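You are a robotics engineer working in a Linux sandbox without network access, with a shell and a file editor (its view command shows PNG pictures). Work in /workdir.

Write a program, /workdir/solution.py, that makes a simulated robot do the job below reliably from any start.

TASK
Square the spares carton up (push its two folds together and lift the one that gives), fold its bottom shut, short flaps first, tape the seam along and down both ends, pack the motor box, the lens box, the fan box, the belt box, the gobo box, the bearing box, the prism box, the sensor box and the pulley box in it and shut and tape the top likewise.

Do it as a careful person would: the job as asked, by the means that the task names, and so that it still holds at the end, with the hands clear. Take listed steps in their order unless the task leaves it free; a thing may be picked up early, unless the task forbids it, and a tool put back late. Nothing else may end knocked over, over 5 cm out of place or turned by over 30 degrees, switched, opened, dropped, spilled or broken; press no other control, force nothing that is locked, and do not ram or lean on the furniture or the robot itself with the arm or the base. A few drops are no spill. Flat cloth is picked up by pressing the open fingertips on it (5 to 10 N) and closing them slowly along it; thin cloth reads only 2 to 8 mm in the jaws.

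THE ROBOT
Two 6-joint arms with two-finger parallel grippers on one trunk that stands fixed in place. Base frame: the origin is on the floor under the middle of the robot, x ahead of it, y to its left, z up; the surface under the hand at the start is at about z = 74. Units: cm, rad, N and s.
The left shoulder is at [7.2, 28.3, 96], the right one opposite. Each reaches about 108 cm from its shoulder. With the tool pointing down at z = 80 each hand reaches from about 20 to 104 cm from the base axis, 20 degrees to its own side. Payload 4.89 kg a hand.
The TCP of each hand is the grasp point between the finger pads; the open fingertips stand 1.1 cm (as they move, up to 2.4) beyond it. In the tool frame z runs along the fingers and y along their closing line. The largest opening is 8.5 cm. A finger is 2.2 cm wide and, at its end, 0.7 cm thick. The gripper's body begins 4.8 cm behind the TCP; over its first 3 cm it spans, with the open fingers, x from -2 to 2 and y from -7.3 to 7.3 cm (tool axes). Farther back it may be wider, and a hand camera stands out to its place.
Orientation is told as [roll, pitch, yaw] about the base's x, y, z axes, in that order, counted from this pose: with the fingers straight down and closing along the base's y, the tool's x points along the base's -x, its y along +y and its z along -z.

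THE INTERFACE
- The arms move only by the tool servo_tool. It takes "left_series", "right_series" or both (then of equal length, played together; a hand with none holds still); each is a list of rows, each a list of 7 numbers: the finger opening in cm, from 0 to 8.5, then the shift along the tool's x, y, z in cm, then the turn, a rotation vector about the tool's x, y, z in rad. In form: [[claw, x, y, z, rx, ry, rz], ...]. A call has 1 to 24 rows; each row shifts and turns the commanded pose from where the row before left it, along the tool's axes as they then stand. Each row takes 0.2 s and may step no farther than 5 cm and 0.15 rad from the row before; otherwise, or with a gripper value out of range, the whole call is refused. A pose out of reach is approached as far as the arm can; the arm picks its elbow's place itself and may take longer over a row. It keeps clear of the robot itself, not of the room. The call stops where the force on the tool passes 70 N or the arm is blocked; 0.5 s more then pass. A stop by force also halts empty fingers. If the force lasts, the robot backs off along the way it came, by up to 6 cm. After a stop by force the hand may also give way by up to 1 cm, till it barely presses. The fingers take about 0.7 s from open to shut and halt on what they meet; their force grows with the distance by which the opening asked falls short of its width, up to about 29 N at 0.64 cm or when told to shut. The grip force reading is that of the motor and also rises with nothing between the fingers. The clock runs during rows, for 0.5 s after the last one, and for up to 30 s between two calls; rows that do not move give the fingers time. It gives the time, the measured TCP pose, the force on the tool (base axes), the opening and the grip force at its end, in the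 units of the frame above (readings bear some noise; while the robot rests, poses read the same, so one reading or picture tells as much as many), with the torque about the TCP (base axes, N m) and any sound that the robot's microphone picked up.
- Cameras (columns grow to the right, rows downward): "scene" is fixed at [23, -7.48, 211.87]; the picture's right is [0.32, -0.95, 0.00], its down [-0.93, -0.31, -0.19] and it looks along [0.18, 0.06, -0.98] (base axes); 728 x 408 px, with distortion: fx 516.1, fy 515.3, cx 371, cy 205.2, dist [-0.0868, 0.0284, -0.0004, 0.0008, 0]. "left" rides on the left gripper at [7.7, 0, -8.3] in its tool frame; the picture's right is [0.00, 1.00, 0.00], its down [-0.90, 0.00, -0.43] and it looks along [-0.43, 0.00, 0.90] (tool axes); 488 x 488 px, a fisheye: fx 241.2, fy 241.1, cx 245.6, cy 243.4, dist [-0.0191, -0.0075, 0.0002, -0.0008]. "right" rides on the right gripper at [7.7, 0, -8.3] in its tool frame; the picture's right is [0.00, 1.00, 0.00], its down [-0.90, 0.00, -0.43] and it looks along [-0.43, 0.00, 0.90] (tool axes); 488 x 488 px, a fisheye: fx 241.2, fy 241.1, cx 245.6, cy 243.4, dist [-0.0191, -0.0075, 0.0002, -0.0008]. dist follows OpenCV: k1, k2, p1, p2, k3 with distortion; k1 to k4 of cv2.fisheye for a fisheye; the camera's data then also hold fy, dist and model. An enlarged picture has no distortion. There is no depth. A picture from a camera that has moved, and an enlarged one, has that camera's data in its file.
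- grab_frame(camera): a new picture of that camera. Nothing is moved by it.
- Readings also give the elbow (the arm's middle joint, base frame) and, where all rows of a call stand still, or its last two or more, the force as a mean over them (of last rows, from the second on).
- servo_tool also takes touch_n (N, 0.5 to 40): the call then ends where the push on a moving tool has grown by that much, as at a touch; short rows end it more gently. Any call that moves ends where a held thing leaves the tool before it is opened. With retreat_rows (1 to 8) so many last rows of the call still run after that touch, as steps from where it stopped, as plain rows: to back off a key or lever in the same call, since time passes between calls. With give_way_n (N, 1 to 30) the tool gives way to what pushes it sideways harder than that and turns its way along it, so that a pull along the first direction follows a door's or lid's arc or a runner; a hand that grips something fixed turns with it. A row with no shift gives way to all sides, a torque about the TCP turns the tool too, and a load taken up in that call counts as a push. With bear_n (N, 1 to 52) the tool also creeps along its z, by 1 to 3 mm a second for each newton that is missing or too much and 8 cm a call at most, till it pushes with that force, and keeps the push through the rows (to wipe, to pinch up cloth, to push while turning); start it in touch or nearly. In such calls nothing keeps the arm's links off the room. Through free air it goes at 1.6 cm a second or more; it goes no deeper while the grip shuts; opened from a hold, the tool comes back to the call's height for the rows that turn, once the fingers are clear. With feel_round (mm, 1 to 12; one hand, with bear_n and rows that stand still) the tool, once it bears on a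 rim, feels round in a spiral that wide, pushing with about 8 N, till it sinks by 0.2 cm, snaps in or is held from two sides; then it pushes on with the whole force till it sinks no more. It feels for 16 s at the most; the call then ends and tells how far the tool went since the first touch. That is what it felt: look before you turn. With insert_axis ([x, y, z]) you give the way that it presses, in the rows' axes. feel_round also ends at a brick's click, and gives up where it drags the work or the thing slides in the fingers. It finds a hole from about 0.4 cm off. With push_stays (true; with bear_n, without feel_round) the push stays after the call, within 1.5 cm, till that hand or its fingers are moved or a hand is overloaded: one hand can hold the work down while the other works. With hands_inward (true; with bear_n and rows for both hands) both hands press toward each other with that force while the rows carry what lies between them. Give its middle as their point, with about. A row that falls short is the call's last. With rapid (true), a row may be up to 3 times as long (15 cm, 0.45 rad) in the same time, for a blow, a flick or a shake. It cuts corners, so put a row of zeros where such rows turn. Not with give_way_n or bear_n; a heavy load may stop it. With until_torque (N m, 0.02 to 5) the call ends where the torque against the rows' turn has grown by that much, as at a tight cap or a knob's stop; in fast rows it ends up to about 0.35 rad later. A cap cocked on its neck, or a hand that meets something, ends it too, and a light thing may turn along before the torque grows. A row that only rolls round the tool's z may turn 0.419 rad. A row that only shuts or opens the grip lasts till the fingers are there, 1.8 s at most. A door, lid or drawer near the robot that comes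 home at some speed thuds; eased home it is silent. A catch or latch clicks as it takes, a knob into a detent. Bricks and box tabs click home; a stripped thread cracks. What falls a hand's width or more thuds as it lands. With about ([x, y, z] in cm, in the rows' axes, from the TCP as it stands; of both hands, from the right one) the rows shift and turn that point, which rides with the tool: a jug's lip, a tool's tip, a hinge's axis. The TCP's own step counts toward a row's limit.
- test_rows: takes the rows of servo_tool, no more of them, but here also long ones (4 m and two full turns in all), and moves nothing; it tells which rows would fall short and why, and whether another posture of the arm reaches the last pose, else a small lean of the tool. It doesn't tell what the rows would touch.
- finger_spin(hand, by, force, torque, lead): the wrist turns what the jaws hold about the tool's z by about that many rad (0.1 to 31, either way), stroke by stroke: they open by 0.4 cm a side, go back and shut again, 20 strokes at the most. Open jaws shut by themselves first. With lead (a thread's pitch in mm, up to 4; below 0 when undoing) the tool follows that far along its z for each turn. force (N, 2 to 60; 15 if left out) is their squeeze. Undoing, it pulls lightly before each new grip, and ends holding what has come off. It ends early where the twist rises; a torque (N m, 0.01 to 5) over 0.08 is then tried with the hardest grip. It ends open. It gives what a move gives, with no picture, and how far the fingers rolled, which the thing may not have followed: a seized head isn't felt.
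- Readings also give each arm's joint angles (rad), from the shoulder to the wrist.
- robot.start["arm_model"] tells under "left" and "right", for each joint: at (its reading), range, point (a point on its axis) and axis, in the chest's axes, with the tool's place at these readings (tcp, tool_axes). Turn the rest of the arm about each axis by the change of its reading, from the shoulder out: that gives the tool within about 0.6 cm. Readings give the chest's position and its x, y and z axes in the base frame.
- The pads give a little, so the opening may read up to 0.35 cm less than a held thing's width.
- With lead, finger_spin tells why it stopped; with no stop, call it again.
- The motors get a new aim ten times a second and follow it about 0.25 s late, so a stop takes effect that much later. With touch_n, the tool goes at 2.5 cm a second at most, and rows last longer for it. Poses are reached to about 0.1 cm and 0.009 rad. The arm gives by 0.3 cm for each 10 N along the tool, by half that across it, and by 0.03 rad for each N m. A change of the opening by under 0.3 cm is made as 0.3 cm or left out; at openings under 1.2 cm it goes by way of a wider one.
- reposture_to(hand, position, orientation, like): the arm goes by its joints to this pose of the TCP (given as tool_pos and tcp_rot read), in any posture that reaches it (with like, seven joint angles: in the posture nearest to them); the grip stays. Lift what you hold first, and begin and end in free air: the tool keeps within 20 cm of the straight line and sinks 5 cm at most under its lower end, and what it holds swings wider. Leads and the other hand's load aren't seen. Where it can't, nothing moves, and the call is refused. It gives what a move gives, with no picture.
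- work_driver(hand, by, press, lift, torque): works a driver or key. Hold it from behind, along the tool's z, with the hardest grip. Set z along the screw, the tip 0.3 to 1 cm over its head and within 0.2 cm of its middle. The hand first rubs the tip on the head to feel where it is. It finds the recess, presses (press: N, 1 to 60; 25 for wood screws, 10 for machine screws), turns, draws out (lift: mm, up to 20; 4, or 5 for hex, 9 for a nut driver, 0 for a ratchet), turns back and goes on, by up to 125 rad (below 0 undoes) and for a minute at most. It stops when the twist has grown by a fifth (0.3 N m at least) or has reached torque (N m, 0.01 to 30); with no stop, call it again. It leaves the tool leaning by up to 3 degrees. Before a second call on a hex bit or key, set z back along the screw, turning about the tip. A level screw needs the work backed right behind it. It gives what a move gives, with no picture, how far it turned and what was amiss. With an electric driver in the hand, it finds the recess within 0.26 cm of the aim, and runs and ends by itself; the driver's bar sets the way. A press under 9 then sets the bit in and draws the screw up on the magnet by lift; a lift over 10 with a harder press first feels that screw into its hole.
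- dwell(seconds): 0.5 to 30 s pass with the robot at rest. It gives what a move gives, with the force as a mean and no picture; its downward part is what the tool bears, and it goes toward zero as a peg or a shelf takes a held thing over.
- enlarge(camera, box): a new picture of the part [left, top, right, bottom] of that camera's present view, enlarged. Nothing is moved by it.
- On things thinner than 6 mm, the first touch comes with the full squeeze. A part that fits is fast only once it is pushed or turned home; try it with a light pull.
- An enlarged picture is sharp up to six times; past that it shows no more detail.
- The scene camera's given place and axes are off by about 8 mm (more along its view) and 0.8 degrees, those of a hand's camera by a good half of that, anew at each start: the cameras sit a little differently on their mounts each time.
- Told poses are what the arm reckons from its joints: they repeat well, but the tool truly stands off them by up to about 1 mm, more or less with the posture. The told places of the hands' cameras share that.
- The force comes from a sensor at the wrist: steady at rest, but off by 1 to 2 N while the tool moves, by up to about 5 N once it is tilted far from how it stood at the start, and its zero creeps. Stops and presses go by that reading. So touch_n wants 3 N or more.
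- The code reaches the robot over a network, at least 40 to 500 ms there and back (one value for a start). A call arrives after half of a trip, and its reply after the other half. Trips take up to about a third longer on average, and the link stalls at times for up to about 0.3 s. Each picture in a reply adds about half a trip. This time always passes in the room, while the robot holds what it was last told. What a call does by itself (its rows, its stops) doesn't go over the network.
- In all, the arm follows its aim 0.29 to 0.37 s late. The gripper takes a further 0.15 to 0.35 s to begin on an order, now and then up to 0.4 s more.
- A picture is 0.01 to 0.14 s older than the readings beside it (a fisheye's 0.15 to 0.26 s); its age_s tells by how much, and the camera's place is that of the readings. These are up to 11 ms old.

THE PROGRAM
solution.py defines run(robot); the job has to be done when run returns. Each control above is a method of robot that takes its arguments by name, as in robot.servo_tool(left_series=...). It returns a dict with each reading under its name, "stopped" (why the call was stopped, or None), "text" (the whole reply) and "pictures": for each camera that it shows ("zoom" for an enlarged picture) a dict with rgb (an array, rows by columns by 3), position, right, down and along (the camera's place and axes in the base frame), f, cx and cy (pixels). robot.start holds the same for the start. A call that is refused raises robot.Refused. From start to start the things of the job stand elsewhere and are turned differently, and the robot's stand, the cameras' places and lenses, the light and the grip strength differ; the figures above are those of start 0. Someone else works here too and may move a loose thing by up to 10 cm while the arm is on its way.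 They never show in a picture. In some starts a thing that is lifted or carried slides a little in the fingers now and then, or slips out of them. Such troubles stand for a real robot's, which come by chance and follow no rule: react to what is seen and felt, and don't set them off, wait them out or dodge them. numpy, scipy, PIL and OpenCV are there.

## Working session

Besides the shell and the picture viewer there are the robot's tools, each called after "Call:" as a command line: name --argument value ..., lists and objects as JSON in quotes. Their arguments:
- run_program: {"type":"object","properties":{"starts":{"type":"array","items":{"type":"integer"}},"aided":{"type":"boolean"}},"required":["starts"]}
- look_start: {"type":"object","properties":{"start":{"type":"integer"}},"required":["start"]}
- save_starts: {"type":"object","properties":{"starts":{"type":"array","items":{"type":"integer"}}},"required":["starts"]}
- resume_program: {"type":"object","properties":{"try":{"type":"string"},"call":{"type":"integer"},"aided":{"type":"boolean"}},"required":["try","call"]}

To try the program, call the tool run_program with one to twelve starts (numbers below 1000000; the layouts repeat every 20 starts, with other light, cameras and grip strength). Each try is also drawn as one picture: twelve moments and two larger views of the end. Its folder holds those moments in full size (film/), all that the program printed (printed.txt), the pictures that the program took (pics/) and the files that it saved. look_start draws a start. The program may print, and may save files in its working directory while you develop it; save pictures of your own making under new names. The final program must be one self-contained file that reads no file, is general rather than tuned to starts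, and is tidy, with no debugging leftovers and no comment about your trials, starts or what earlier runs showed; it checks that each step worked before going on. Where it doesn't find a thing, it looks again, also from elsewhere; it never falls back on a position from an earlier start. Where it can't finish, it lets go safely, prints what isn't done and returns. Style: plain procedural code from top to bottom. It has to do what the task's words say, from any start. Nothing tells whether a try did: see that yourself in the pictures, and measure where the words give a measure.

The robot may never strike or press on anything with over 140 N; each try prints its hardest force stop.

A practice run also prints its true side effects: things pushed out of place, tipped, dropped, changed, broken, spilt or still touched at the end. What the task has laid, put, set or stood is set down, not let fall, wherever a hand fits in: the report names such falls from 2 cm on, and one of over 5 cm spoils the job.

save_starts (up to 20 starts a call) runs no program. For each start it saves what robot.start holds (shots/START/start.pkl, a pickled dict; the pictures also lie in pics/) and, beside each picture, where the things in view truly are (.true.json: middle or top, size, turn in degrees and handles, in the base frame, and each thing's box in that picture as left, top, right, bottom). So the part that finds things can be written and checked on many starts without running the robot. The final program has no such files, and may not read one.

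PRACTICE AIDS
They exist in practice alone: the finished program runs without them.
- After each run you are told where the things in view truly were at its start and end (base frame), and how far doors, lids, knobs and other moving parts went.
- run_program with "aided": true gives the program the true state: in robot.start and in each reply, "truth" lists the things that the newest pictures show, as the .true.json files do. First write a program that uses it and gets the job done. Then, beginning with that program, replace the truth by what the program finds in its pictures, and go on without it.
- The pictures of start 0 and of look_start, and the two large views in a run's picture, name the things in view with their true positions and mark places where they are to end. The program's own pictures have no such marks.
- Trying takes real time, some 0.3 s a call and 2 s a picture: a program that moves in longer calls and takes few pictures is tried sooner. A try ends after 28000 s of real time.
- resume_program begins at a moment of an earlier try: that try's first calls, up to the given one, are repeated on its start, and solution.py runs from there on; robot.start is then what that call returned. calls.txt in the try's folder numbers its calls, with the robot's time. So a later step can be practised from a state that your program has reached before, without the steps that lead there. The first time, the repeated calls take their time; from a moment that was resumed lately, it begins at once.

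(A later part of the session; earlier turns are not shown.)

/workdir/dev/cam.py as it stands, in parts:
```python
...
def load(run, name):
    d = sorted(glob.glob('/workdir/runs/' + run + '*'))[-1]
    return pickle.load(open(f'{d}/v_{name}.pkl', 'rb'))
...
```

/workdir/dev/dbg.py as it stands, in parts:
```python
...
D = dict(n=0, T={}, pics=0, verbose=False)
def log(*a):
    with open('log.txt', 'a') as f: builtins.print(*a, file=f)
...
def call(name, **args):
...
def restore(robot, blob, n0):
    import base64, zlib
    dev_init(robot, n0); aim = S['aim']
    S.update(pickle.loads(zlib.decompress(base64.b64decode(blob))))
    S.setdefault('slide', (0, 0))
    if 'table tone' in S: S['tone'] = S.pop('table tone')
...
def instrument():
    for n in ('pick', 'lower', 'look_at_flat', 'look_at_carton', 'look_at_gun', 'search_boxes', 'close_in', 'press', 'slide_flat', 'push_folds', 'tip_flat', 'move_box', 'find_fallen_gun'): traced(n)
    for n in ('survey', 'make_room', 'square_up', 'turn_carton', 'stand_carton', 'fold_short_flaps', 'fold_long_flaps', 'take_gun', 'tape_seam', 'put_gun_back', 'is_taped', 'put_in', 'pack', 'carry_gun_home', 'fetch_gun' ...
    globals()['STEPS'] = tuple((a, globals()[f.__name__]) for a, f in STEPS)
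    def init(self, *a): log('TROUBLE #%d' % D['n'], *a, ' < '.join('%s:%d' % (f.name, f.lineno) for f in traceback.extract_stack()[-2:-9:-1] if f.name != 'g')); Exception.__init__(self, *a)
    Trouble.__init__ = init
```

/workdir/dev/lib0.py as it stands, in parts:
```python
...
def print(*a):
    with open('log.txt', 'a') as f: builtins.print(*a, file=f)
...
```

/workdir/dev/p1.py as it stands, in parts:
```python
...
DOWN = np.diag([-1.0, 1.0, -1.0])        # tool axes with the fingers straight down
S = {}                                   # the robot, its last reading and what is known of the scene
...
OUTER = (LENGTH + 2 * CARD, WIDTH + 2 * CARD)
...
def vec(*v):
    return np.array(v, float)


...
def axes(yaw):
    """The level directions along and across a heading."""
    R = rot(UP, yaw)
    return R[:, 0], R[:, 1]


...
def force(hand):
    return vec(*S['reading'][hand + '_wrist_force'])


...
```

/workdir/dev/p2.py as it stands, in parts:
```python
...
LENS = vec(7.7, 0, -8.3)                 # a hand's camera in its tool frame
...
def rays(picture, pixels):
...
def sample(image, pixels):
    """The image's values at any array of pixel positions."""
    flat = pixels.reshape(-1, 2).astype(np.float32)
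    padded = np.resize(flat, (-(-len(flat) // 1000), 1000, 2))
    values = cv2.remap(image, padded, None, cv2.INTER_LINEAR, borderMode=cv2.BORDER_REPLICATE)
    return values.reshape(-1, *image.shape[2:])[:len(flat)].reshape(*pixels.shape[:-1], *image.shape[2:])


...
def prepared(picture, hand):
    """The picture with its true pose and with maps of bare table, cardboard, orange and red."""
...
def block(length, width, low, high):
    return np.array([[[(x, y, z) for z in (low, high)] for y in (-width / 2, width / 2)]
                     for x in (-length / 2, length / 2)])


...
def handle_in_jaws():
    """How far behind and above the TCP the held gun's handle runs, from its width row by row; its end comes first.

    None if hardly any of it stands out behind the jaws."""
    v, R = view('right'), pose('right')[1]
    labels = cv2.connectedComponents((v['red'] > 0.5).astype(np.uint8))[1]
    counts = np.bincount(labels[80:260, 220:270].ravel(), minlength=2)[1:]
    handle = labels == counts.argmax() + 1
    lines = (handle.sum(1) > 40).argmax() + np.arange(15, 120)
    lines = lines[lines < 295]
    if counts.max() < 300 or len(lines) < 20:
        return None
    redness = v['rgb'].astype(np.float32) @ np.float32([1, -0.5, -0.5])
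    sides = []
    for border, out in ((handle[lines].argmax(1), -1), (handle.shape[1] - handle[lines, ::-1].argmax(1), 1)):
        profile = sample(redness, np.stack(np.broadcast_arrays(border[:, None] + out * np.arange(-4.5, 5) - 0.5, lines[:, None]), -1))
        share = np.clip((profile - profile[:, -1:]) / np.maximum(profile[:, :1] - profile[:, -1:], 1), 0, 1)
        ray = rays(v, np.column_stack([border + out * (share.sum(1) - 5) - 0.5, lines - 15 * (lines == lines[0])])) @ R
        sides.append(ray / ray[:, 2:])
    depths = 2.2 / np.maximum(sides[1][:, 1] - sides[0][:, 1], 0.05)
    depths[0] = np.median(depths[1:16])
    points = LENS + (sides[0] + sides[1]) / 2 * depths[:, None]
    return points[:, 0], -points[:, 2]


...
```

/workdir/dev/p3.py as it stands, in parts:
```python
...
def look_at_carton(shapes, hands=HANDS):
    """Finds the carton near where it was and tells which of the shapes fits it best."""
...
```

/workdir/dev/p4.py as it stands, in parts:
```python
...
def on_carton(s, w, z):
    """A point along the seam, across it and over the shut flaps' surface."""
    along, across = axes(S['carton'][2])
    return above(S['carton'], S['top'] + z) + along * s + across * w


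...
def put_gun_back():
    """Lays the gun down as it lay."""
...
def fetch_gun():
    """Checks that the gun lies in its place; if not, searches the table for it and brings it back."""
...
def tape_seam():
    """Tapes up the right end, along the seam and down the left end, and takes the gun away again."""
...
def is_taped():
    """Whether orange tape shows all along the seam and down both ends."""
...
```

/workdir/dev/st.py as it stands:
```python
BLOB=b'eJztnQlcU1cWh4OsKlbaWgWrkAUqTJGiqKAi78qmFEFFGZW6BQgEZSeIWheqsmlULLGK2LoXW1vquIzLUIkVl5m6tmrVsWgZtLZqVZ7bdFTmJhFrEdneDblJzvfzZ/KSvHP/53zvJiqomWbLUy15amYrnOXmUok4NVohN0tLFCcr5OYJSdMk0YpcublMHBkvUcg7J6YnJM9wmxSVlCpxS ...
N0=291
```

View /tmp/m.png

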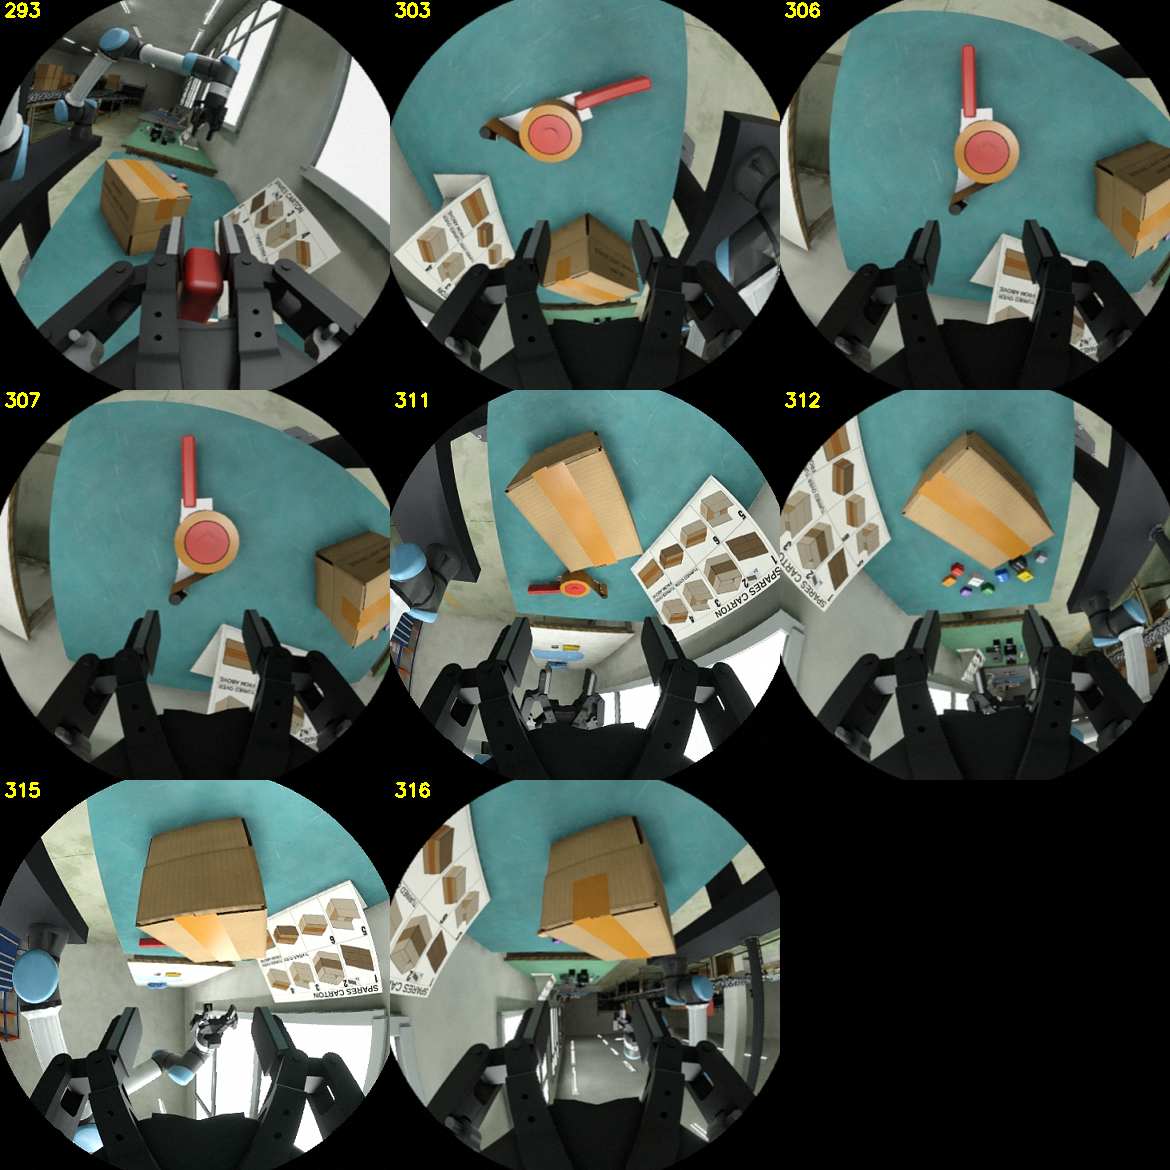

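```bash
cd /workdir/dev; for s in 133 131 134 135 136 137 139 140 121 126 130; do echo $s; grep "roll #.*-11.3,-1.0@5" ../runs/089_start$s/log.txt | sed 's/-11.3,-//g' | cut -c6-420; done; grep -h "roll #.*-11.0,0.0@30" ../runs/089_start1*/log.txt | awk '{print $4,$5}' | tr '\n' ';'
```

```text
133
roll #285 2.21 1.0@5:0.5/2.0 1.0@5:0.6/1.7 1.0@5:1.6/1.4 1.0@5:9.4/1.3 1.3@5:7.5/1.3 1.6@5:6.6/1.4 2.0@5:5.7/1.4 2.3@5:5.7/1.4 2.7@5:6.0/1.4 3.0@5:5.7/1.4 3.4@6:5.8/1.4 3.7@7:4.1/1.4 4.1@8:5.4/1.4 4.4@9:5.0/1.4 4.8@10:4.6/1.4 5.1@12:4.6/1.4 5.5@13:4.1/1.4 5.6@25:4.5/1.4 5.6@35:4.8/1.4 5.6@44:3.4/1.4 5.6@48:5.0/1.5s
131
roll #311 2.21 1.0@5:0.4/2.0 1.0@5:0.4/1.7 1.0@5:0.3/1.4 1.0@5:0.9/1.1 1.0@5:5.3/0.9r 1.3@5:5.8/0.9 1.6@5:5.5/0.9 2.0@5:5.6/0.9 2.3@5:5.4/0.9r 2.7@5:4.4/0.9 3.0@5:4.7/0.9 3.4@6:4.1/0.9 3.7@7:4.2/0.9 4.1@8:4.8/0.9 4.4@9:5.0/0.9r 4.6@25:3.6/0.9 4.6@35:4.0/0.9 4.6@44:4.5/0.9 4.6@48:4.6/0.9s
roll #687 2.23 1.0@5:0.2/2.0 1.0@5:0.0/1.7 1.0@5:0.4/1.4 1.0@5:1.0/1.1 1.0@5:9.5/1.0r 1.3@5:6.4/1.0 1.6@5:6.9/1.0 2.0@5:5.8/1.1 2.3@5:5.7/1.1 2.7@5:5.2/1.1r 3.0@5:6.2/1.1 3.4@6:4.1/1.1 3.7@7:5.3/1.1 4.1@8:4.1/1.1 4.4@9:5.1/1.1r 4.6@25:3.8/1.1 4.6@35:4.1/1.1 4.6@44:4.9/1.1 4.6@48:4.6/1.2s
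134
roll #267 2.24 1.0@5:0.3/2.0 1.0@5:0.5/1.7 1.0@5:0.8/1.4 1.0@5:0.4/1.1 1.0@5:5.0/0.9r 1.3@5:4.8/0.9 1.6@5:5.4/0.9 2.0@5:4.2/0.9r 2.3@5:5.0/0.9 2.7@5:3.8/0.9 3.0@5:5.2/0.9 3.4@6:4.5/0.9 3.7@7:4.9/0.9 4.1@8:4.3/0.8r 4.2@25:3.1/0.8 4.2@35:4.2/0.8 4.2@44:4.3/0.8 4.2@48:4.4/0.9s
roll #642 2.24 1.0@5:0.3/2.0 1.0@5:0.1/1.7 1.0@5:-0.2/1.4 1.0@5:2.8/1.2 1.0@5:9.0/1.0r 1.3@5:5.9/1.0 1.6@5:7.2/1.0 2.0@5:3.8/1.0 2.3@5:6.9/1.0r 2.7@5:4.8/1.0 3.0@5:5.5/1.0 3.4@6:3.6/1.0 3.7@7:5.0/1.0 4.1@8:3.8/1.0 4.4@9:5.4/1.0r 4.6@25:3.7/1.0 4.6@35:4.9/1.0 4.6@44:3.9/1.0 4.6@48:4.0/1.0s
135
roll #336 2.18 1.0@5:0.5/2.0 1.0@5:0.4/1.7 1.0@5:0.2/1.4 1.0@5:1.1/1.1 1.0@5:4.0/0.9 1.3@5:4.2/0.9r 1.6@5:5.1/0.9 2.0@5:3.6/0.8 2.3@5:4.5/0.8r 2.7@5:5.5/0.8 3.0@5:3.5/0.8 3.4@6:4.4/0.8 3.7@7:4.7/0.8 4.1@8:5.2/0.8r 4.2@25:1.2/0.7 4.2@35:4.5/0.7 4.2@44:3.9/0.7 4.2@48:5.4/0.8s
roll #714 2.22 1.0@5:0.7/2.0 1.0@5:0.8/1.7 1.0@5:0.8/1.4 1.0@5:1.6/1.1 1.0@5:6.7/0.9r 1.3@5:5.8/0.9 1.6@5:5.6/1.0 2.0@5:3.6/0.9 2.3@5:7.3/1.0r 2.7@5:2.4/0.9 3.0@5:6.2/0.9 3.4@6:4.2/0.9 3.7@7:4.6/0.9 4.1@8:7.3/1.0 4.4@9:4.8/1.0r 4.6@25:3.4/0.9 4.6@35:5.0/1.0 4.6@44:4.9/1.0 4.6@48:3.8/1.0s
136
roll #298 2.24 1.0@5:0.4/2.0 1.0@5:-0.6/1.7 1.0@5:0.1/1.4 1.0@5:0.4/1.1 1.0@5:4.0/0.9r 1.3@5:2.6/0.8 1.6@5:4.8/0.8 2.0@5:5.1/0.8r 2.3@5:5.5/0.8 2.7@5:4.1/0.8 3.0@5:5.6/0.8 3.4@6:5.0/0.8 3.7@7:5.4/0.8 4.1@8:4.1/0.8r 4.2@25:1.1/0.7 4.2@35:5.2/0.8 4.2@44:2.5/0.7 4.2@48:3.9/0.7s
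roll #711 2.24 1.0@5:-0.3/2.0 1.0@5:0.3/1.7 1.0@5:-1.0/1.4 1.0@5:-0.1/1.1 1.0@5:4.6/0.9r 1.3@5:2.8/0.9 1.6@5:4.6/0.8 2.0@5:4.7/0.8 2.3@5:5.2/0.8r 2.7@5:2.9/0.8 3.0@5:5.6/0.8 3.4@6:3.5/0.8 3.7@7:4.4/0.8 4.1@8:4.7/0.8r 4.2@25:1.5/0.7 4.2@35:4.2/0.7 4.2@44:3.0/0.6 4.2@48:3.8/0.6s
137
roll #216 2.2 1.0@5:0.7/2.0 1.0@5:0.6/1.7 1.0@5:0.8/1.4 1.0@5:0.8/1.1 1.0@5:5.7/0.9r 1.3@5:5.3/0.9 1.6@5:5.6/0.9 2.0@5:5.1/0.9r 2.3@5:3.4/0.9 2.7@5:5.2/0.9 3.0@5:4.8/0.9 3.4@6:4.2/0.9 3.7@7:5.3/0.9 4.1@8:6.1/0.9r 4.2@25:3.7/0.9 4.2@35:4.2/0.9 4.2@44:4.3/0.9 4.2@48:4.4/0.9s
roll #589 2.24 1.0@5:0.6/2.0 1.0@5:0.4/1.7 1.0@5:0.2/1.4 1.0@5:3.2/1.2 1.3@5:3.6/1.1 1.6@5:5.5/1.2r 2.0@5:3.8/1.1 2.3@5:5.4/1.1r 2.7@5:5.1/1.1 3.0@5:5.1/1.1 3.4@6:3.2/1.1 3.7@7:5.5/1.1 4.1@8:5.1/1.1 4.4@9:4.1/1.1r 4.6@25:2.5/1.1 4.6@35:3.5/1.0 4.6@44:4.8/1.1 4.6@48:4.1/1.1s
139
roll #343 2.24 1.0@5:0.5/2.0 1.0@5:0.4/1.7 1.0@5:0.2/1.4 1.0@5:0.3/1.1 1.0@5:3.0/0.9 1.3@5:2.7/0.8 1.6@5:4.5/0.8r 2.0@5:3.1/0.8 2.3@5:4.7/0.8r 2.7@5:5.2/0.8 3.0@5:5.3/0.8 3.4@6:3.0/0.7 3.7@7:5.6/0.8 4.1@8:4.9/0.8 4.4@9:4.7/0.7r 4.6@25:1.8/0.7 4.6@35:3.1/0.6 4.6@44:4.4/0.7 4.6@48:4.6/0.7s
roll #720 2.24 1.0@5:0.0/2.0 1.0@5:0.3/1.7 1.0@5:0.2/1.4 1.0@5:0.4/1.1 1.0@5:3.5/0.9 1.3@5:4.2/0.9r 1.6@5:4.6/0.9 2.0@5:5.2/0.9 2.3@5:2.6/0.8 2.7@5:5.1/0.8r 3.0@5:4.7/0.8 3.4@6:4.9/0.8 3.7@7:3.6/0.8 4.1@8:3.3/0.7 4.4@9:4.7/0.7r 4.6@25:2.6/0.7 4.6@35:4.2/0.7 4.6@44:3.8/0.7 4.6@48:3.5/0.7s
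140
roll #280 2.23 1.0@5:0.4/2.0 1.0@5:1.0/1.7 1.0@5:0.6/1.4 1.0@5:2.5/1.2 1.0@5:7.0/0.9r 1.3@5:7.1/1.0 1.6@5:5.2/1.0 2.0@5:5.1/1.0 2.3@5:4.5/1.0r 2.7@5:5.4/1.0 3.0@5:4.5/1.0 3.4@6:5.0/1.0 3.7@7:4.9/1.0 4.1@8:4.1/0.9 4.4@9:5.2/1.0r 4.6@25:3.6/0.9 4.6@35:4.8/1.0 4.6@44:4.2/1.0 4.6@48:5.2/1.1s
roll #655 2.23 1.0@5:0.2/2.0 1.0@5:0.3/1.7 1.0@5:0.1/1.4 1.0@5:2.7/1.2 1.0@5:7.9/1.0r 1.3@5:7.0/1.0 1.6@5:6.9/1.0 2.0@5:5.0/1.0 2.3@5:4.4/1.0r 2.7@5:4.0/1.0 3.0@5:7.4/1.0 3.4@6:4.6/1.0 3.7@7:4.5/1.0 4.1@8:5.4/1.0 4.4@9:4.8/1.0r 4.6@25:3.4/1.0 4.6@35:3.6/1.0 4.6@44:4.3/1.0 4.6@48:3.5/1.0s
121
roll #321 2.23 1.0@5:0.7/2.0 1.0@5:1.2/1.7 1.0@5:0.8/1.4 1.0@5:0.8/1.1 1.0@5:5.1/0.9r 1.3@5:4.8/0.9 1.6@5:3.9/0.9 2.0@5:5.2/0.9 2.3@5:4.0/0.9 2.7@5:4.0/0.8 3.0@5:4.1/0.8r 3.4@6:4.3/0.8 3.7@7:4.2/0.8 4.1@8:3.2/0.8 4.4@9:4.1/0.7r 4.6@25:3.3/0.7 4.6@35:4.5/0.7 4.6@44:4.5/0.8 4.6@48:6.0/0.9s
roll #698 2.23 1.0@5:0.6/2.0 1.0@5:0.3/1.7 1.0@5:0.2/1.4 1.0@5:0.7/1.1 1.0@5:5.2/0.9r 1.3@5:5.0/0.9 1.6@5:3.6/0.9 2.0@5:4.1/0.9 2.3@5:5.4/0.9r 2.7@5:4.1/0.9 3.0@5:5.7/0.9 3.4@6:4.5/0.9 3.7@7:4.0/0.8 4.1@8:3.9/0.8 4.4@9:4.8/0.8r 4.6@25:4.5/0.8 4.6@35:4.5/0.9 4.6@44:5.2/0.9 4.6@48:4.9/1.0s
126
roll #337 2.24 1.0@5:0.7/2.0 1.0@5:0.7/1.7 1.0@5:0.2/1.4 1.0@5:0.1/1.1 1.0@5:0.0/0.8 1.0@5:6.2/0.6 1.3@5:5.9/0.6 1.6@5:6.1/0.7r 2.0@5:4.0/0.6 2.3@5:5.9/0.7r 2.7@5:3.5/0.6 3.0@5:6.2/0.7 3.4@6:3.9/0.6 3.7@7:4.5/0.6 4.1@8:3.9/0.6 4.4@9:4.7/0.6r 4.6@25:3.2/0.6 4.6@35:4.1/0.6 4.6@44:4.6/0.6 4.6@48:4.4/0.6s
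roll #720 2.24 1.0@5:0.4/2.0 1.0@5:0.5/1.7 1.0@5:0.6/1.4 1.0@5:0.4/1.1 1.0@5:5.3/0.9r 1.3@5:4.8/0.9 1.6@5:5.1/0.9 2.0@5:5.5/0.9 2.3@5:5.2/0.9r 2.7@5:5.6/0.9 3.0@5:5.3/0.9 3.4@6:5.0/0.9 3.7@7:3.0/0.9 4.1@8:4.9/0.9 4.4@9:4.4/0.9r 4.6@25:3.1/0.9 4.6@35:4.2/0.9 4.6@44:3.4/0.8 4.6@48:4.7/0.9s
130
roll #283 2.24 1.0@5:-0.1/2.0 1.0@5:-0.2/1.7 1.0@5:-0.4/1.4 1.0@5:0.3/1.1 1.0@5:1.8/0.8 1.0@5:7.3/0.6r 1.3@5:5.7/0.7 1.6@5:4.8/0.7 2.0@5:5.6/0.7r 2.3@5:5.3/0.7 2.7@5:5.8/0.7 3.0@5:5.5/0.7 3.4@6:5.1/0.7 3.7@7:2.7/0.6 4.1@8:3.6/0.6r 4.2@25:2.0/0.6 4.2@35:5.1/0.6 4.2@44:1.9/0.5 4.2@48:6.1/0.6s
roll #812 2.24 1.0@5:-0.5/2.0 1.0@5:-0.6/1.7 1.0@5:-0.3/1.4 1.0@5:0.0/1.1 1.0@5:-0.0/0.8 1.0@5:6.5/0.6r 1.3@5:4.9/0.6 1.6@5:4.5/0.6 2.0@5:3.9/0.6 2.3@5:4.9/0.6r 2.7@5:4.5/0.6 3.0@5:6.2/0.6 3.4@6:4.6/0.6 3.7@7:4.6/0.6 4.1@8:4.6/0.6 4.4@9:4.9/0.6r 4.6@25:3.5/0.6 4.6@35:3.4/0.5 4.6@44:3.4/0.5 4.6@48:4.9/0.6s
-11.0,0.0@30:4.7/0.9 -11.8,0.0@30:0.1/0.6;-11.0,0.0@30:4.5/0.7 -11.8,0.0@30:-0.4/0.5;-11.0,0.0@30:0.7/0.5 -11.8,0.0@30:0.0/0.2;-11.0,0.0@30:4.3/0.6 -11.8,0.0@30:0.0/0.4;-11.0,0.0@30:6.0/0.8 -11.8,0.0@30:-0.5/0.5;-11.0,0.0@30:5.3/0.6 -11.8,0.0@30:-0.4/0.3;-11.0,0.0@30:4.5/0.9 -11.8,0.0@30:0.0/0.7;-11.0,0.0@30:3.7/0.8 -11.8,0.0@30:0.4/0.5;-11.0,0.0@30:3.8/0.8 -11.8,0.0@30:0.5/0.6;-11.0,0.0@30:3.3/0.8 -11.8,0.0@30:-0.3/0.6;-11.0,0.0@30:4.5/0.7 -11.8,0.0@30:-0.3/0.5;-11.0,0.0@30:4.8/1.0 -11.8,0.0@30:1.5/0.8;-11.0,0.0@30:6.1/0.9 -11.8,0.0@30:0.5/0.6;-11.0,0.0@30:3.5/1.0 -11.8,0.0@30:0.4/0.7;-11.0,0.0@30:5.6/0.9 -11.8,0.0@30:0.5/0.6;-11.0,0.0@30:4.2/1.2 -11.8,0.0@30:0.8/0.9;-11.0,0.0@30:5.4/1.1 -11.8,0.0@30:0.4/0.9;-11.0,0.0@30:2.8/0.5 -11.8,0.0@30:0.1/0.3;-11.0,0.0@30:2.2/0.4 -11.8,0.0@30:0.0/0.1;-11.0,0.0@30:4.0/0.9 -11.8,0.0@30:0.0/0.6;-11.0,0.0@30:3.9/0.8 -11.8,0.0@30:0.7/0.6;
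```

```bash
cd /workdir/dev; for d in ../runs/089_start*; do echo -n "${d:17} "; grep "^   slide #" $d/log.txt | awk '{printf "%s/%s ", $4, $7}'; echo; done; python3 - <<'EOF'
import glob,re,numpy as np
for d in sorted(glob.glob('/workdir/runs/089_*')):
    out=[]
    for l in open(d+'/log.txt'):
        m=re.match(r'== (take_gun|tape_seam)\d.*mine \[(.*?)\] true \[(.*?)\] (\S+) \S+ in \[(.*?)\]',l)
        if m:
            me=np.array(m[2].split(),float); t=np.array(m[5].split(','),float); y=np.radians(me[2]); dd=t[:2]-me[:2]
            out.append('%s s%.2f w%.2f a%.1f'%(m[1][:4],dd@[np.cos(y),np.sin(y)],dd@[-np.sin(y),np.cos(y)],(float(m[4])-me[2]+90)%180-90))
    print(d[-3:],' | '.join(out))
EOF
```

```text
108 0.6/0.9 0.6/ 
121 3.8/2.5 2.9/2.9 0.3/2.6 7.0/5.4 3.8/2.6 3.2/3.4 0.6/3.2 1.8/1.4 
126 0.1/0.6 0.4/1.1 -1.6/-0.2 -1.4/-1.1 0.7/1.4 0.8/1.4 -0.2/0.9 
130 3.4/3.3 3.0/3.7 2.2/2.7 2.0/2.1 3.3/3.3 2.7/4.0 0.5/2.2 1.2/2.1 
131 -1.8/-1.6 -2.1/-1.8 -3.6/-1.4 -3.1/-2.9 -0.7/-0.6 -1.4/-0.3 -1.2/-1.1 -1.3/-1.0 
133 -0.5/-0.7 -1.2/-0.3 -2.7/-0.4 -2.7/0.1 
134 1.3/1.8 1.4/2.2 0.7/1.6 0.1/0.2 2.0/2.3 1.5/2.6 1.0/1.8 1.0/1.0 
135 1.2/0.5 0.9/0.7 0.2/1.1 -0.6/-1.0 0.4/0.6 -0.2/0.7 -0.6/0.0 -0.7/-0.5 
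136 3.3/2.8 3.8/3.9 2.6/3.6 2.7/2.1 3.2/2.5 2.9/3.1 2.7/3.0 3.2/3.2 
137 1.4/1.4 1.1/1.7 0.3/1.0 -0.5/-0.3 1.8/1.8 1.1/2.2 0.6/1.2 0.7/0.8 
139 1.1/1.9 1.3/1.9 -1.0/1.3 -1.2/0.2 1.7/2.4 0.9/1.8 -1.5/1.2 -1.5/-0.4 
140 1.8/1.9 0.7/2.0 -0.5/1.1 -0.8/0.4 1.8/1.6 0.6/1.9 -0.3/0.9 -0.3/-0.0 
108 take s0.03 w0.08 a0.6 | tape s0.03 w-0.78 a0.6
121 take s-0.03 w0.12 a0.2 | tape s0.03 w-0.30 a0.2 | take s-0.17 w0.16 a-0.5 | tape s-0.11 w0.24 a-0.5
126 take s-0.06 w-0.05 a0.8 | tape s-0.01 w-0.69 a0.8 | take s-0.22 w0.01 a0.2 | tape s-0.17 w0.09 a0.2
130 take s-0.12 w-0.05 a1.5 | tape s0.01 w-0.39 a1.5 | take s-0.14 w0.26 a0.5 | take s-0.20 w0.21 a0.7 | tape s-0.06 w0.23 a0.7
131 take s-0.44 w-0.02 a1.0 | tape s-0.33 w-0.58 a1.0 | take s-0.41 w-0.05 a-0.1 | tape s-0.35 w0.03 a-1.1
133 take s-0.30 w-0.05 a1.1 | tape s-0.19 w-0.61 a1.1
134 take s-0.24 w0.09 a1.0 | tape s-0.20 w-0.54 a1.0 | take s-0.29 w0.06 a0.7 | tape s-0.29 w0.06 a-0.3
135 take s-0.23 w-0.00 a0.8 | tape s-0.21 w-0.50 a0.8 | take s-0.37 w0.07 a-0.0 | tape s-0.23 w0.09 a-0.0
136 take s-0.10 w-0.00 a1.0 | tape s-0.03 w-0.42 a1.0 | take s-0.14 w0.02 a-0.7 | tape s-0.08 w0.11 a-0.7
137 take s-0.05 w0.09 a1.5 | tape s0.06 w-0.46 a1.5 | take s-0.16 w0.08 a0.2 | tape s-0.11 w0.16 a0.2
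139 take s-0.11 w0.19 a0.2 | tape s0.04 w-0.29 a0.2 | take s-0.10 w0.15 a-0.1 | tape s-0.10 w0.15 a-0.1
140 take s-0.43 w0.17 a0.4 | tape s-0.38 w-0.47 a0.4 | take s-0.40 w0.18 a0.1 | tape s-0.34 w0.26 a-0.9
```

```bash
cd /workdir/dev; cat ofl.py; cat > o7.py <<'EOF'
import glob,re,pickle,numpy as np,cv2
exec(open('p1.py').read()); exec(open('p2.py').read())
data=[]
for d in sorted(glob.glob('/workdir/runs/089_*')):
    L=open(d+'/log.txt').read()
    st=pickle.load(open(d+'/state_take_gun1.pkl','rb'))
    takes=[int(n) for n in re.findall(r'== take_gun\d at #(\d+)',L)]
    qs=sorted(int(f[-7:-4]) for f in glob.glob(d+'/q*.pkl'))
    for n,sl,tp in re.findall(r'slide #(\d+) \S+ \S+ true (\S+) (\S+)\n',L):
        n=int(n); t=max(k for k in takes if k<n); f=max(q for q in qs if q<=t)
        if float(sl)>5: continue
        data.append((d[-3:],n,pickle.load(open(d+'/q%03d.pkl'%f,'rb')),pickle.load(open(d+'/q%03d.pkl'%n,'rb')),st['mount'],st['tone'],float(sl),float(tp)))
pickle.dump(data,open('/tmp/slides.pkl','wb')); print(len(data))
ims=[]
for k in [d for d in data if d[0] in('133','139')][:6]:
    ims.append(cv2.resize(k[3]['rgb'][20:160,195:305,::-1],None,fx=2,fy=2,interpolation=cv2.INTER_NEAREST))
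k=[d for d in data if d[0]=='133'][0]; ims.insert(0,cv2.resize(k[2]['rgb'][20:160,195:305,::-1],None,fx=2,fy=2,interpolation=cv2.INTER_NEAREST))
cv2.imwrite('/tmp/m.png',np.hstack(ims))
EOF
python3 o7.py
```

```text
import pickle,glob,numpy as np,sys,base64,zlib,builtins
for f in ('p1.py','p2.py','p3.py','p4.py','p5.py'): exec(open('/workdir/dev/'+f).read())
np.set_printoptions(precision=2,suppress=True,linewidth=170)
log=print
def use(run,tag):
    global DIR
    DIR=sorted(glob.glob('/workdir/runs/'+run+'*'))[-1]; S.update(pickle.load(open(DIR+'/state_%s.pkl'%tag,'rb')))
def V(n):
    p=pickle.load(open(DIR+'/q%03d.pkl'%n,'rb')); return prepared(p,p['cam'])
def draw(v,outlines,layer=None,sc=2,crop=(60,0,430,300)):
    im=v['rgb'][...,::-1].copy() if layer is None else cv2.cvtColor((v[layer]*255).astype(np.uint8),cv2.COLOR_GRAY2BGR)
    im=cv2.resize(im,None,fx=sc,fy=sc,interpolation=cv2.INTER_CUBIC)
    for pts,col in outlines:
        for x,y in project(v,pts): cv2.circle(im,(int((x+.5)*sc),int((y+.5)*sc)),2,col,-1)
    l,t,r,b=[c*sc for c in crop]; return im[t:b,l:r]
83
```

View /tmp/m.png

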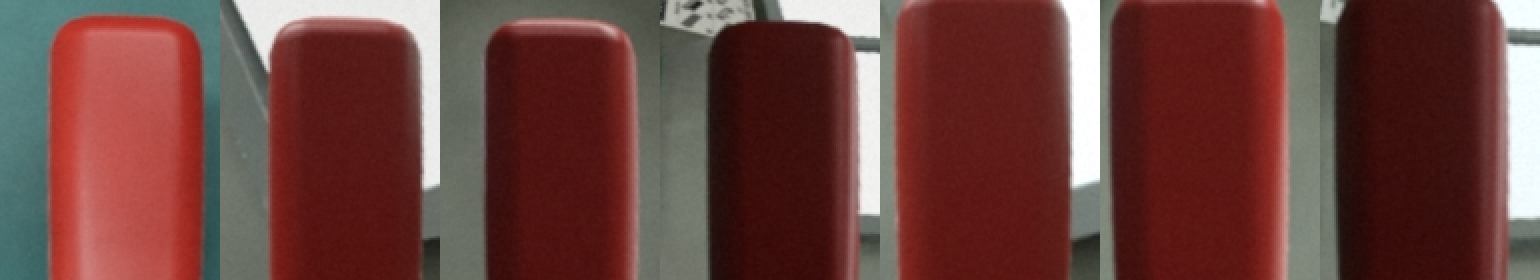

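```bash
cd /workdir/dev; cat > o8.py <<'EOF'
import pickle,numpy as np,cv2
exec(open('p1.py').read()); exec(open('p2.py').read())
data=pickle.load(open('/tmp/slides.pkl','rb'))
def hij(p,mode):
    v=prepared(p,'right'); R=Rotation.from_euler('xyz',p['reading']['right_tcp_rot']).as_matrix()@DOWN
    labels = cv2.connectedComponents((v['red'] > 0.5).astype(np.uint8))[1]
    counts = np.bincount(labels[80:260, 220:270].ravel(), minlength=2)[1:]
    handle = labels == counts.argmax() + 1
    lines = (handle.sum(1) > 40).argmax() + np.arange(15, 120)
    lines = lines[lines < 295]
    rgb=v['rgb'].astype(np.float32); redness = rgb @ np.float32([1, -0.5, -0.5])
    sides = []
    for border, out in ((handle[lines].argmax(1), -1), (handle.shape[1] - handle[lines, ::-1].argmax(1), 1)):
        if mode[0]=='old':
            profile = sample(redness, np.stack(np.broadcast_arrays(border[:, None] + out * np.arange(-4.5, 5) - 0.5, lines[:, None]), -1))
            share = np.clip((profile - profile[:, -1:]) / np.maximum(profile[:, :1] - profile[:, -1:], 1), 0, 1); off=share.sum(1)-5
        else:
            _,gam,pw,lo,hi=mode; k=np.arange(lo,hi+1)
            profile = sample((v['smooth']/255)**gam, np.stack(np.broadcast_arrays(border[:, None] + out * np.arange(lo-.5, hi+1) - 0.5, lines[:, None]), -1))
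            g=np.linalg.norm(np.diff(profile,axis=1),axis=-1)**pw+1e-12; off=g@k/g.sum(1)
        ray = rays(v, np.column_stack([border + out * off - 0.5, lines - 15 * (lines == lines[0])])) @ R
        sides.append(ray / ray[:, 2:])
    depths = 2.2 / np.maximum(sides[1][:, 1] - sides[0][:, 1], 0.05)
    depths[0] = np.median(depths[1:16])
    points = LENS + (sides[0] + sides[1]) / 2 * depths[:, None]
    return points[:, 0], -points[:, 2],abs(R[2,1])
for mode in [('old',)]+[('g',g,pw,-3,hi) for g in (1,0.5,2.2) for pw in (2,4) for hi in (6,)]:
    E=[]
    for s,n,f,p,S['mount'],S['tone'],sl,tp in data:
        (back,up,c),(fb,fu,_)=hij(p,mode),hij(f,mode)
        level, radius = np.median(fu), np.maximum(np.hypot(back, up), 2.5)
        tipped = np.degrees(np.median(np.arctan2(up, back) - np.arcsin(np.clip(level / radius, -1, 1))))
        E.append((c,tipped-tp,np.hypot(fb[0],fu[0])-radius[0]-sl))
    E=np.array(E); lo=E[:,0]>0.8
    print(mode,'steep %.2f+-%.2f  flat %.2f+-%.2f max %.1f slid %.2f+-%.2f'%(E[~lo,1].mean(),E[~lo,1].std(),E[lo,1].mean(),E[lo,1].std(),abs(E[:,1]).max(),E[:,2].mean(),E[:,2].std()))
EOF
python3 o8.py
```

```text
('old',) steep -0.28+-0.64  flat -1.33+-0.79 max 2.7 slid 0.05+-0.13
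('g', 1, 2, -3, 6) steep -0.30+-0.69  flat -0.25+-0.50 max 1.7 slid 0.09+-0.13
('g', 1, 4, -3, 6) steep -0.26+-0.65  flat -0.13+-0.40 max 1.6 slid 0.10+-0.13
('g', 0.5, 2, -3, 6) steep -0.51+-0.73  flat -0.52+-0.57 max 1.8 slid 0.08+-0.13
('g', 0.5, 4, -3, 6) steep -0.39+-0.76  flat -0.23+-0.49 max 2.0 slid 0.10+-0.13
('g', 2.2, 2, -3, 6) steep 0.38+-0.70  flat 0.43+-0.50 max 2.4 slid 0.11+-0.12
('g', 2.2, 4, -3, 6) steep 0.24+-0.60  flat 0.28+-0.43 max 2.1 slid 0.11+-0.13
```

```bash
cd /workdir/dev; python3 - <<'EOF'
s=open('p2.py').read()
old=s[s.index("    redness = v['rgb']"):s.index("        sides.append(ray / ray[:, 2:])")]
new='''    sides = []
    for border, out in ((handle[lines].argmax(1), -1), (handle.shape[1] - handle[lines, ::-1].argmax(1), 1)):
        columns = border[:, None] - 0.5 + out * np.arange(-3.5, 7)
        profile = sample(v['smooth'], np.stack(np.broadcast_arrays(columns, lines[:, None]), -1))
        weights = np.linalg.norm(np.diff(profile, axis=1), axis=-1) ** 4 + 1e-6
        rim = np.average(columns[:, 1:] - out / 2, axis=1, weights=weights)
        ray = rays(v, np.column_stack([rim, lines - 15 * (lines == lines[0])])) @ R
'''
s=s.replace(old,new); open('p2.py','w').write(s)
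EOF
python3 rs.py 089_start133 take_gun1; cat > t2.py <<'EOF'
def where(tag):
    D['T'].pop('spares carton inside', None)
    for cam in ('scene', 'left'):
        call('grab_frame', camera=cam)
    i = D['T'].get('spares carton inside'); g = D['last'].get('red tape gun')
    along, across = axes(S['carton'][2])
    if i: d = vec(*i['top']) - on_carton(0, 0, 0); log('  ', tag, 's %.2f w %.2f yaw %.1f' % (d @ along, d @ across, i['yaw'] - S['carton'][2]), force('left'))
def run(robot):
    restore(robot, BLOB, N0); instrument()
    _r = roll
    def r2(points, *a):
        out = _r(points, *a)
        if len(points) > 1 or points[0][1] < -3.6 and points[0][0] < 0 and points[0][2] < 8: where(str(points[-1]))
        return out
    globals()['roll'] = r2
    try:
        top = S['top']; shut = block(*OUTER, 0, top)
        where('start')
        tape_seam(); where('end')
        put_gun_back()
        fetch_gun()
        look_at_carton([shut])
        log('taped', is_taped())
    except Exception: log(traceback.format_exc())
EOF
./mk.sh p1.py p2.py p3.py p4.py p5.py dbg.py st.py t2.py
```

```text
/workdir/runs/089_start133 201
```

Call:
resume_program --try "089_start133" --call 201 --aided true

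```text
start 133: the program ran to its end; ended at 557 s after 140 calls; force stops 0; side effects: none; picture: runs/091_start133/film.png
truly, at the start (base frame, cm): spares carton middle [44.1, -15.8, 74.2], turned -55.0 degrees; motor box middle [40.7, 6.5, 75.8], turned 74.0 degrees; spares carton inside top [40.7, -18.2, 81.8], turned -55.0 degrees; lens box middle [58.5, 21.3, 75.6], turned 140.0 degrees; fan box middle [48.7, 21.8, 75.2], turned -78.0 degrees; belt box middle [63.7, -5.7, 75.1], turned 15.0 degrees; gobo box middle [64.1, 29.8, 75.0], turned -129.0 degrees; bearing box middle [60.1, 8.9, 75.4], turned -85.0 degrees; prism box middle [57.9, 2.3, 75.5], turned 119.0 degrees; sensor box middle [73.6, 3.0, 75.0], turned -89.0 degrees; pulley box middle [35.1, 13.7, 75.3], turned -33.0 degrees; spares carton right top flap middle [61.6, -26.2, 74.4], turned to -0.0 degrees (shut 90.0, open 0.0); carton leaflet middle [86.0, -25.9, 87.3], turned -102.0 degrees; spares carton back top flap middle [59.8, -23.1, 75.1], turned to 0.0 degrees (shut 90.0, open 0.0); spares carton back wall middle [52.8, -28.1, 75.1], turned to 178.0 degrees (shut 90.0, open 0.0); spares carton back bottom flap middle [45.7, -33.0, 75.1], turned to 0.0 degrees (shut 90.0, open 0.0)
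truly, at the end (base frame, cm): spares carton middle [44.2, -19.7, 86.4], turned -55.0 degrees; motor box middle [43.0, 14.7, 75.8], turned 125.0 degrees; spares carton inside top [50.5, -15.3, 90.6], turned -55.0 degrees; lens box middle [58.5, 21.3, 75.6], turned 140.0 degrees; fan box middle [48.7, 21.8, 75.2], turned -78.0 degrees; gobo box middle [64.1, 29.8, 75.0], turned -129.0 degrees; bearing box middle [63.7, 14.7, 75.4], turned -55.0 degrees; prism box middle [55.0, 29.0, 75.5], turned 125.0 degrees; sensor box middle [68.6, 21.0, 75.0], turned -55.0 degrees; spares carton right bottom flap middle [55.0, -21.5, 90.8], turned to 90.0 degrees (shut 90.0, open 0.0); spares carton left bottom flap middle [46.4, -9.5, 90.8], turned to 90.0 degrees (shut 90.0, open 0.0); spares carton right wall middle [57.1, -24.7, 86.4], turned to 87.9 degrees (shut 90.0, open 0.0); spares carton left wall middle [44.3, -6.3, 86.4], turned to 87.9 degrees (shut 90.0, open 0.0); spares carton front bottom flap middle [47.3, -17.5, 91.2], turned to 90.3 degrees (shut 90.0, open 0.0); spares carton back bottom flap middle [54.0, -13.5, 91.2], turned to 90.3 degrees (shut 90.0, open 0.0); spares carton back wall middle [57.1, -11.3, 86.4], turned to 92.1 degrees (shut 90.0, open 0.0)
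truly, parts that move: spares carton right top flap turns from 90 (shut) to 0 (open) degrees: -0 at the start, -0 to -0 on the way, -0 at the end; spares carton back top flap turns from 90 (shut) to 0 (open) degrees: 0 at the start, 0 to 0 on the way, 0 at the end; spares carton back wall turns from 90 (shut) to 0 (open) degrees: 178 at the start, 70.1 to 178 on the way, 92.1 at the end; spares carton back bottom flap turns from 90 (shut) to 0 (open) degrees: 0 at the start, 0 to 90.3 on the way, 90.3 at the end; spares carton left top flap turns from 90 (shut) to 0 (open) degrees: 0 at the start, 0 to 0 on the way, 0 at the end; spares carton front top flap turns from 90 (shut) to 0 (open) degrees: 0 at the start, 0 to 0 on the way, 0 at the end; spares carton left wall turns from 90 (shut) to 0 (open) degrees: 2 at the start, 2 to 109.9 on the way, 87.9 at the end; spares carton left bottom flap turns from 90 (shut) to 0 (open) degrees: 0 at the start, 0 to 92.6 on the way, 90 at the end
```

```bash
cd /workdir/dev; sed 's/-11.3,-//g' ../runs/091_start133/log.txt | cut -c1-300 | grep -v "^#.*left hand): the held"
```

```text
   start s -0.30 w -0.05 yaw 1.1 [-2.1  0.2 18.6]
   slide #204 0.05 0.0 true -0.11 -0.4
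   slide #208 0.08 -0.6 true -0.12 -0.5
   slide #211 0.12 -0.5 true -0.17 -0.4
     roll #228 2.21 11.3,-5.4@110:0.4/1.9 11.3,-5.4@110:-0.1/1.6 11.3,-5.4@110:3.0/1.3 11.3,-5.4@110:3.7/1.1 11.3,-5.4@110:4.2/0.9 11.3,-5.4@110:5.3/0.9 11.3,-4.7@110:4.7/0.9r 11.3,-4.1@110:4.6/0.8r 11.3,-3.4@110:4.5/0.7 11.3,-2.7@110:5.4/0.7 11.3,-2.1@110:5.8/0.7r 11.3,-1.4@110:4.6/0.7 11.3,-0.7@11
   (11.35, np.float64(0.6), 110) s -0.30 w -0.05 yaw 1.1 [-2.1  0.9 18.5]
   slide #234 0.08 -1.3 true -0.14 -0.1
     roll #246 2.21 10.6,0.0@70:0.8/1.9 10.6,0.0@70:0.2/1.6 10.6,0.0@70:0.5/1.3 10.6,0.0@70:-0.2/1.0 10.6,0.0@70:0.3/0.7 10.6,0.0@70:8.2/0.6 10.4,0.0@70:7.9/0.6 10.0,0.0@70:8.5/0.6 9.0,0.0@70:8.4/0.6 8.0,0.0@70:8.2/0.6r
   (8, 0, 70) s -0.30 w -0.05 yaw 1.1 [-1.6  0.5 17.9]
     roll #258 2.21 6.5,0.0@66:12.0/0.6r 4.5,0.0@66:9.7/0.7r 2.0,0.0@66:9.6/0.7r -0.5,0.0@66:9.1/0.7r -3.0,0.0@66:9.0/0.7r -5.5,0.0@66:9.7/0.7r -8.0,0.0@66:8.0/0.7r -9.5,0.0@66:9.0/0.7r
   (-9.5, 0, 66) s -0.27 w -0.55 yaw 1.1 [-0.5  0.1  0.2]
     roll #262 2.21 -10.0,0.0@50:7.0/0.8 -10.0,0.0@30:4.8/0.8
   (-10, 0, 30) s -0.27 w -0.55 yaw 1.1 [-0.6 -0.1  0.1]
  press('left', 28) #270 -> -0.048661485834055294
     roll #272 2.21 -11.0,0.0@30:3.5/0.6 -11.8,0.0@30:0.0/0.4
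   (-11.8, 0, 30) s -0.27 w -0.55 yaw 1.1 [-3.8  4.2 26.5]
   slide #278 0.09 -1.1 true -0.20 -1.1
   (-11.35, np.float64(-3.749999999999999), np.float64(7.499999999999997)) s -0.19 w -0.60 yaw 1.1 [-2.9  2.6 26.2]
#303 servo t498 L [ 54.5 -20.2  92.8] [-2.1  1.8 25.8] 7.33 R [ 38.7   3.6 102.5] [-7.   4.4 -6.9] 2.21  snap
     roll #303 2.21 1.0@5:0.9/2.0 1.0@5:1.1/1.7 1.0@5:1.1/1.4 1.0@5:5.2/1.2 1.3@5:5.0/1.2 1.6@5:4.8/1.2 2.0@5:5.5/1.2 2.3@5:5.2/1.2 2.7@5:5.6/1.2 3.0@5:4.8/1.2 3.4@6:4.2/1.2 3.7@7:4.1/1.2 4.1@8:4.2/1.2 4.4@9:3.3/1.1 4.8@10:4.2/1.1 5.1@12:7.0/1.2 5.5@13:5.0/1.2 5.6@25:4.2/1.2 5.6@35:3.9/1.2 5.6@44:3.
   slide #308 0.66 2.9 true 0.50 2.5
   slide #312 0.66 2.5 true 0.51 2.1
#314 repos t517 L [ 65.5   2.9 104. ] [-0.3  0.3  0.1] 6.95 R [ 54.8 -55.5 105.5] [-2.8  1.4 -2.7] 2.21  thud
   slide #316 11.00 0.0 true 11.74 1.9
== tape_seam1 at #316 t518 mine [ 51.11 -15.12 -56.13] true [44.2, -19.7, 86.4] -55.0 90 in [50.5, -15.3, 90.6] -55.0 bbf=90 bw=92 fbf=90 lbf=90 lw=88 rbf=90 rw=88
   end s -0.19 w -0.60 yaw 1.1 [0.  0.1 0. ]
== put_gun_back1 at #324 t537 mine [ 51.11 -15.12 -56.13] true [44.2, -19.7, 86.4] -55.0 90 in [50.5, -15.3, 90.6] -55.0 bbf=90 bw=92 fbf=90 lbf=90 lw=88 rbf=90 rw=88
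#330 SHORT t546 L [ 65.5   2.9 104. ] [-0.4  0.5  0.3] 6.95 R [ 55.2 -55.  102.3] [-1.   0.2  0.1] 5.48   the right hand fell short {'right': array([ 54.7, -54.7, 102.7])} [-0.522, 0.056, 0.0, 1.82, 1.85, 1.574, -0.757]
  look_at_gun() #331 -> [ 51.57 -55.43  14.07]
== fetch_gun1 at #331 t546 mine [ 51.11 -15.12 -56.13] true [44.2, -19.7, 86.4] -55.0 90 in [50.5, -15.3, 90.6] -55.0 bbf=90 bw=92 fbf=90 lbf=90 lw=88 rbf=90 rw=88
  look_at_carton() #336 -> 0
== is_taped1 at #341 t557 mine [ 50.66 -15.53 -56.22] true [44.2, -19.7, 86.4] -55.0 90 in [50.5, -15.3, 90.6] -55.0 bbf=90 bw=92 fbf=90 lbf=90 lw=88 rbf=90 rw=88
     -> False 
taped False
```

```bash
cd /workdir/dev; ls ../runs/091_start133/q3* | tr '\n' ' '; python3 - <<'EOF'
import pickle,cv2,numpy as np,glob,re
ims=[]
for run,n in (('091_start133',339),('091_start133',335)):
    ims.append(pickle.load(open('/workdir/runs/%s/q%03d.pkl'%(run,n),'rb'))['rgb'][40:280,130:370,::-1])
for run in ('089_start131','089_start140'):
    L=open('/workdir/runs/%s/log.txt'%run).read(); n=int(re.search(r'is_taped1 at #(\d+)',L)[1])-2
    ims.append(pickle.load(open('/workdir/runs/%s/q%03d.pkl'%(run,n),'rb'))['rgb'][40:280,130:370,::-1])
ims=[cv2.resize(i,None,fx=2.4,fy=2.4,interpolation=cv2.INTER_CUBIC) for i in ims]
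cv2.imwrite('/tmp/m.png',np.vstack([np.hstack(ims[:2]),np.hstack(ims[2:])]))
EOF
```

```text
../runs/091_start133/q308.pkl ../runs/091_start133/q312.pkl ../runs/091_start133/q316.pkl ../runs/091_start133/q317.pkl ../runs/091_start133/q318.pkl ../runs/091_start133/q328.pkl ../runs/091_start133/q331.pkl ../runs/091_start133/q335.pkl ../runs/091_start133/q336.pkl ../runs/091_start133/q339.pkl ../runs/091_start133/q340.pkl 
```

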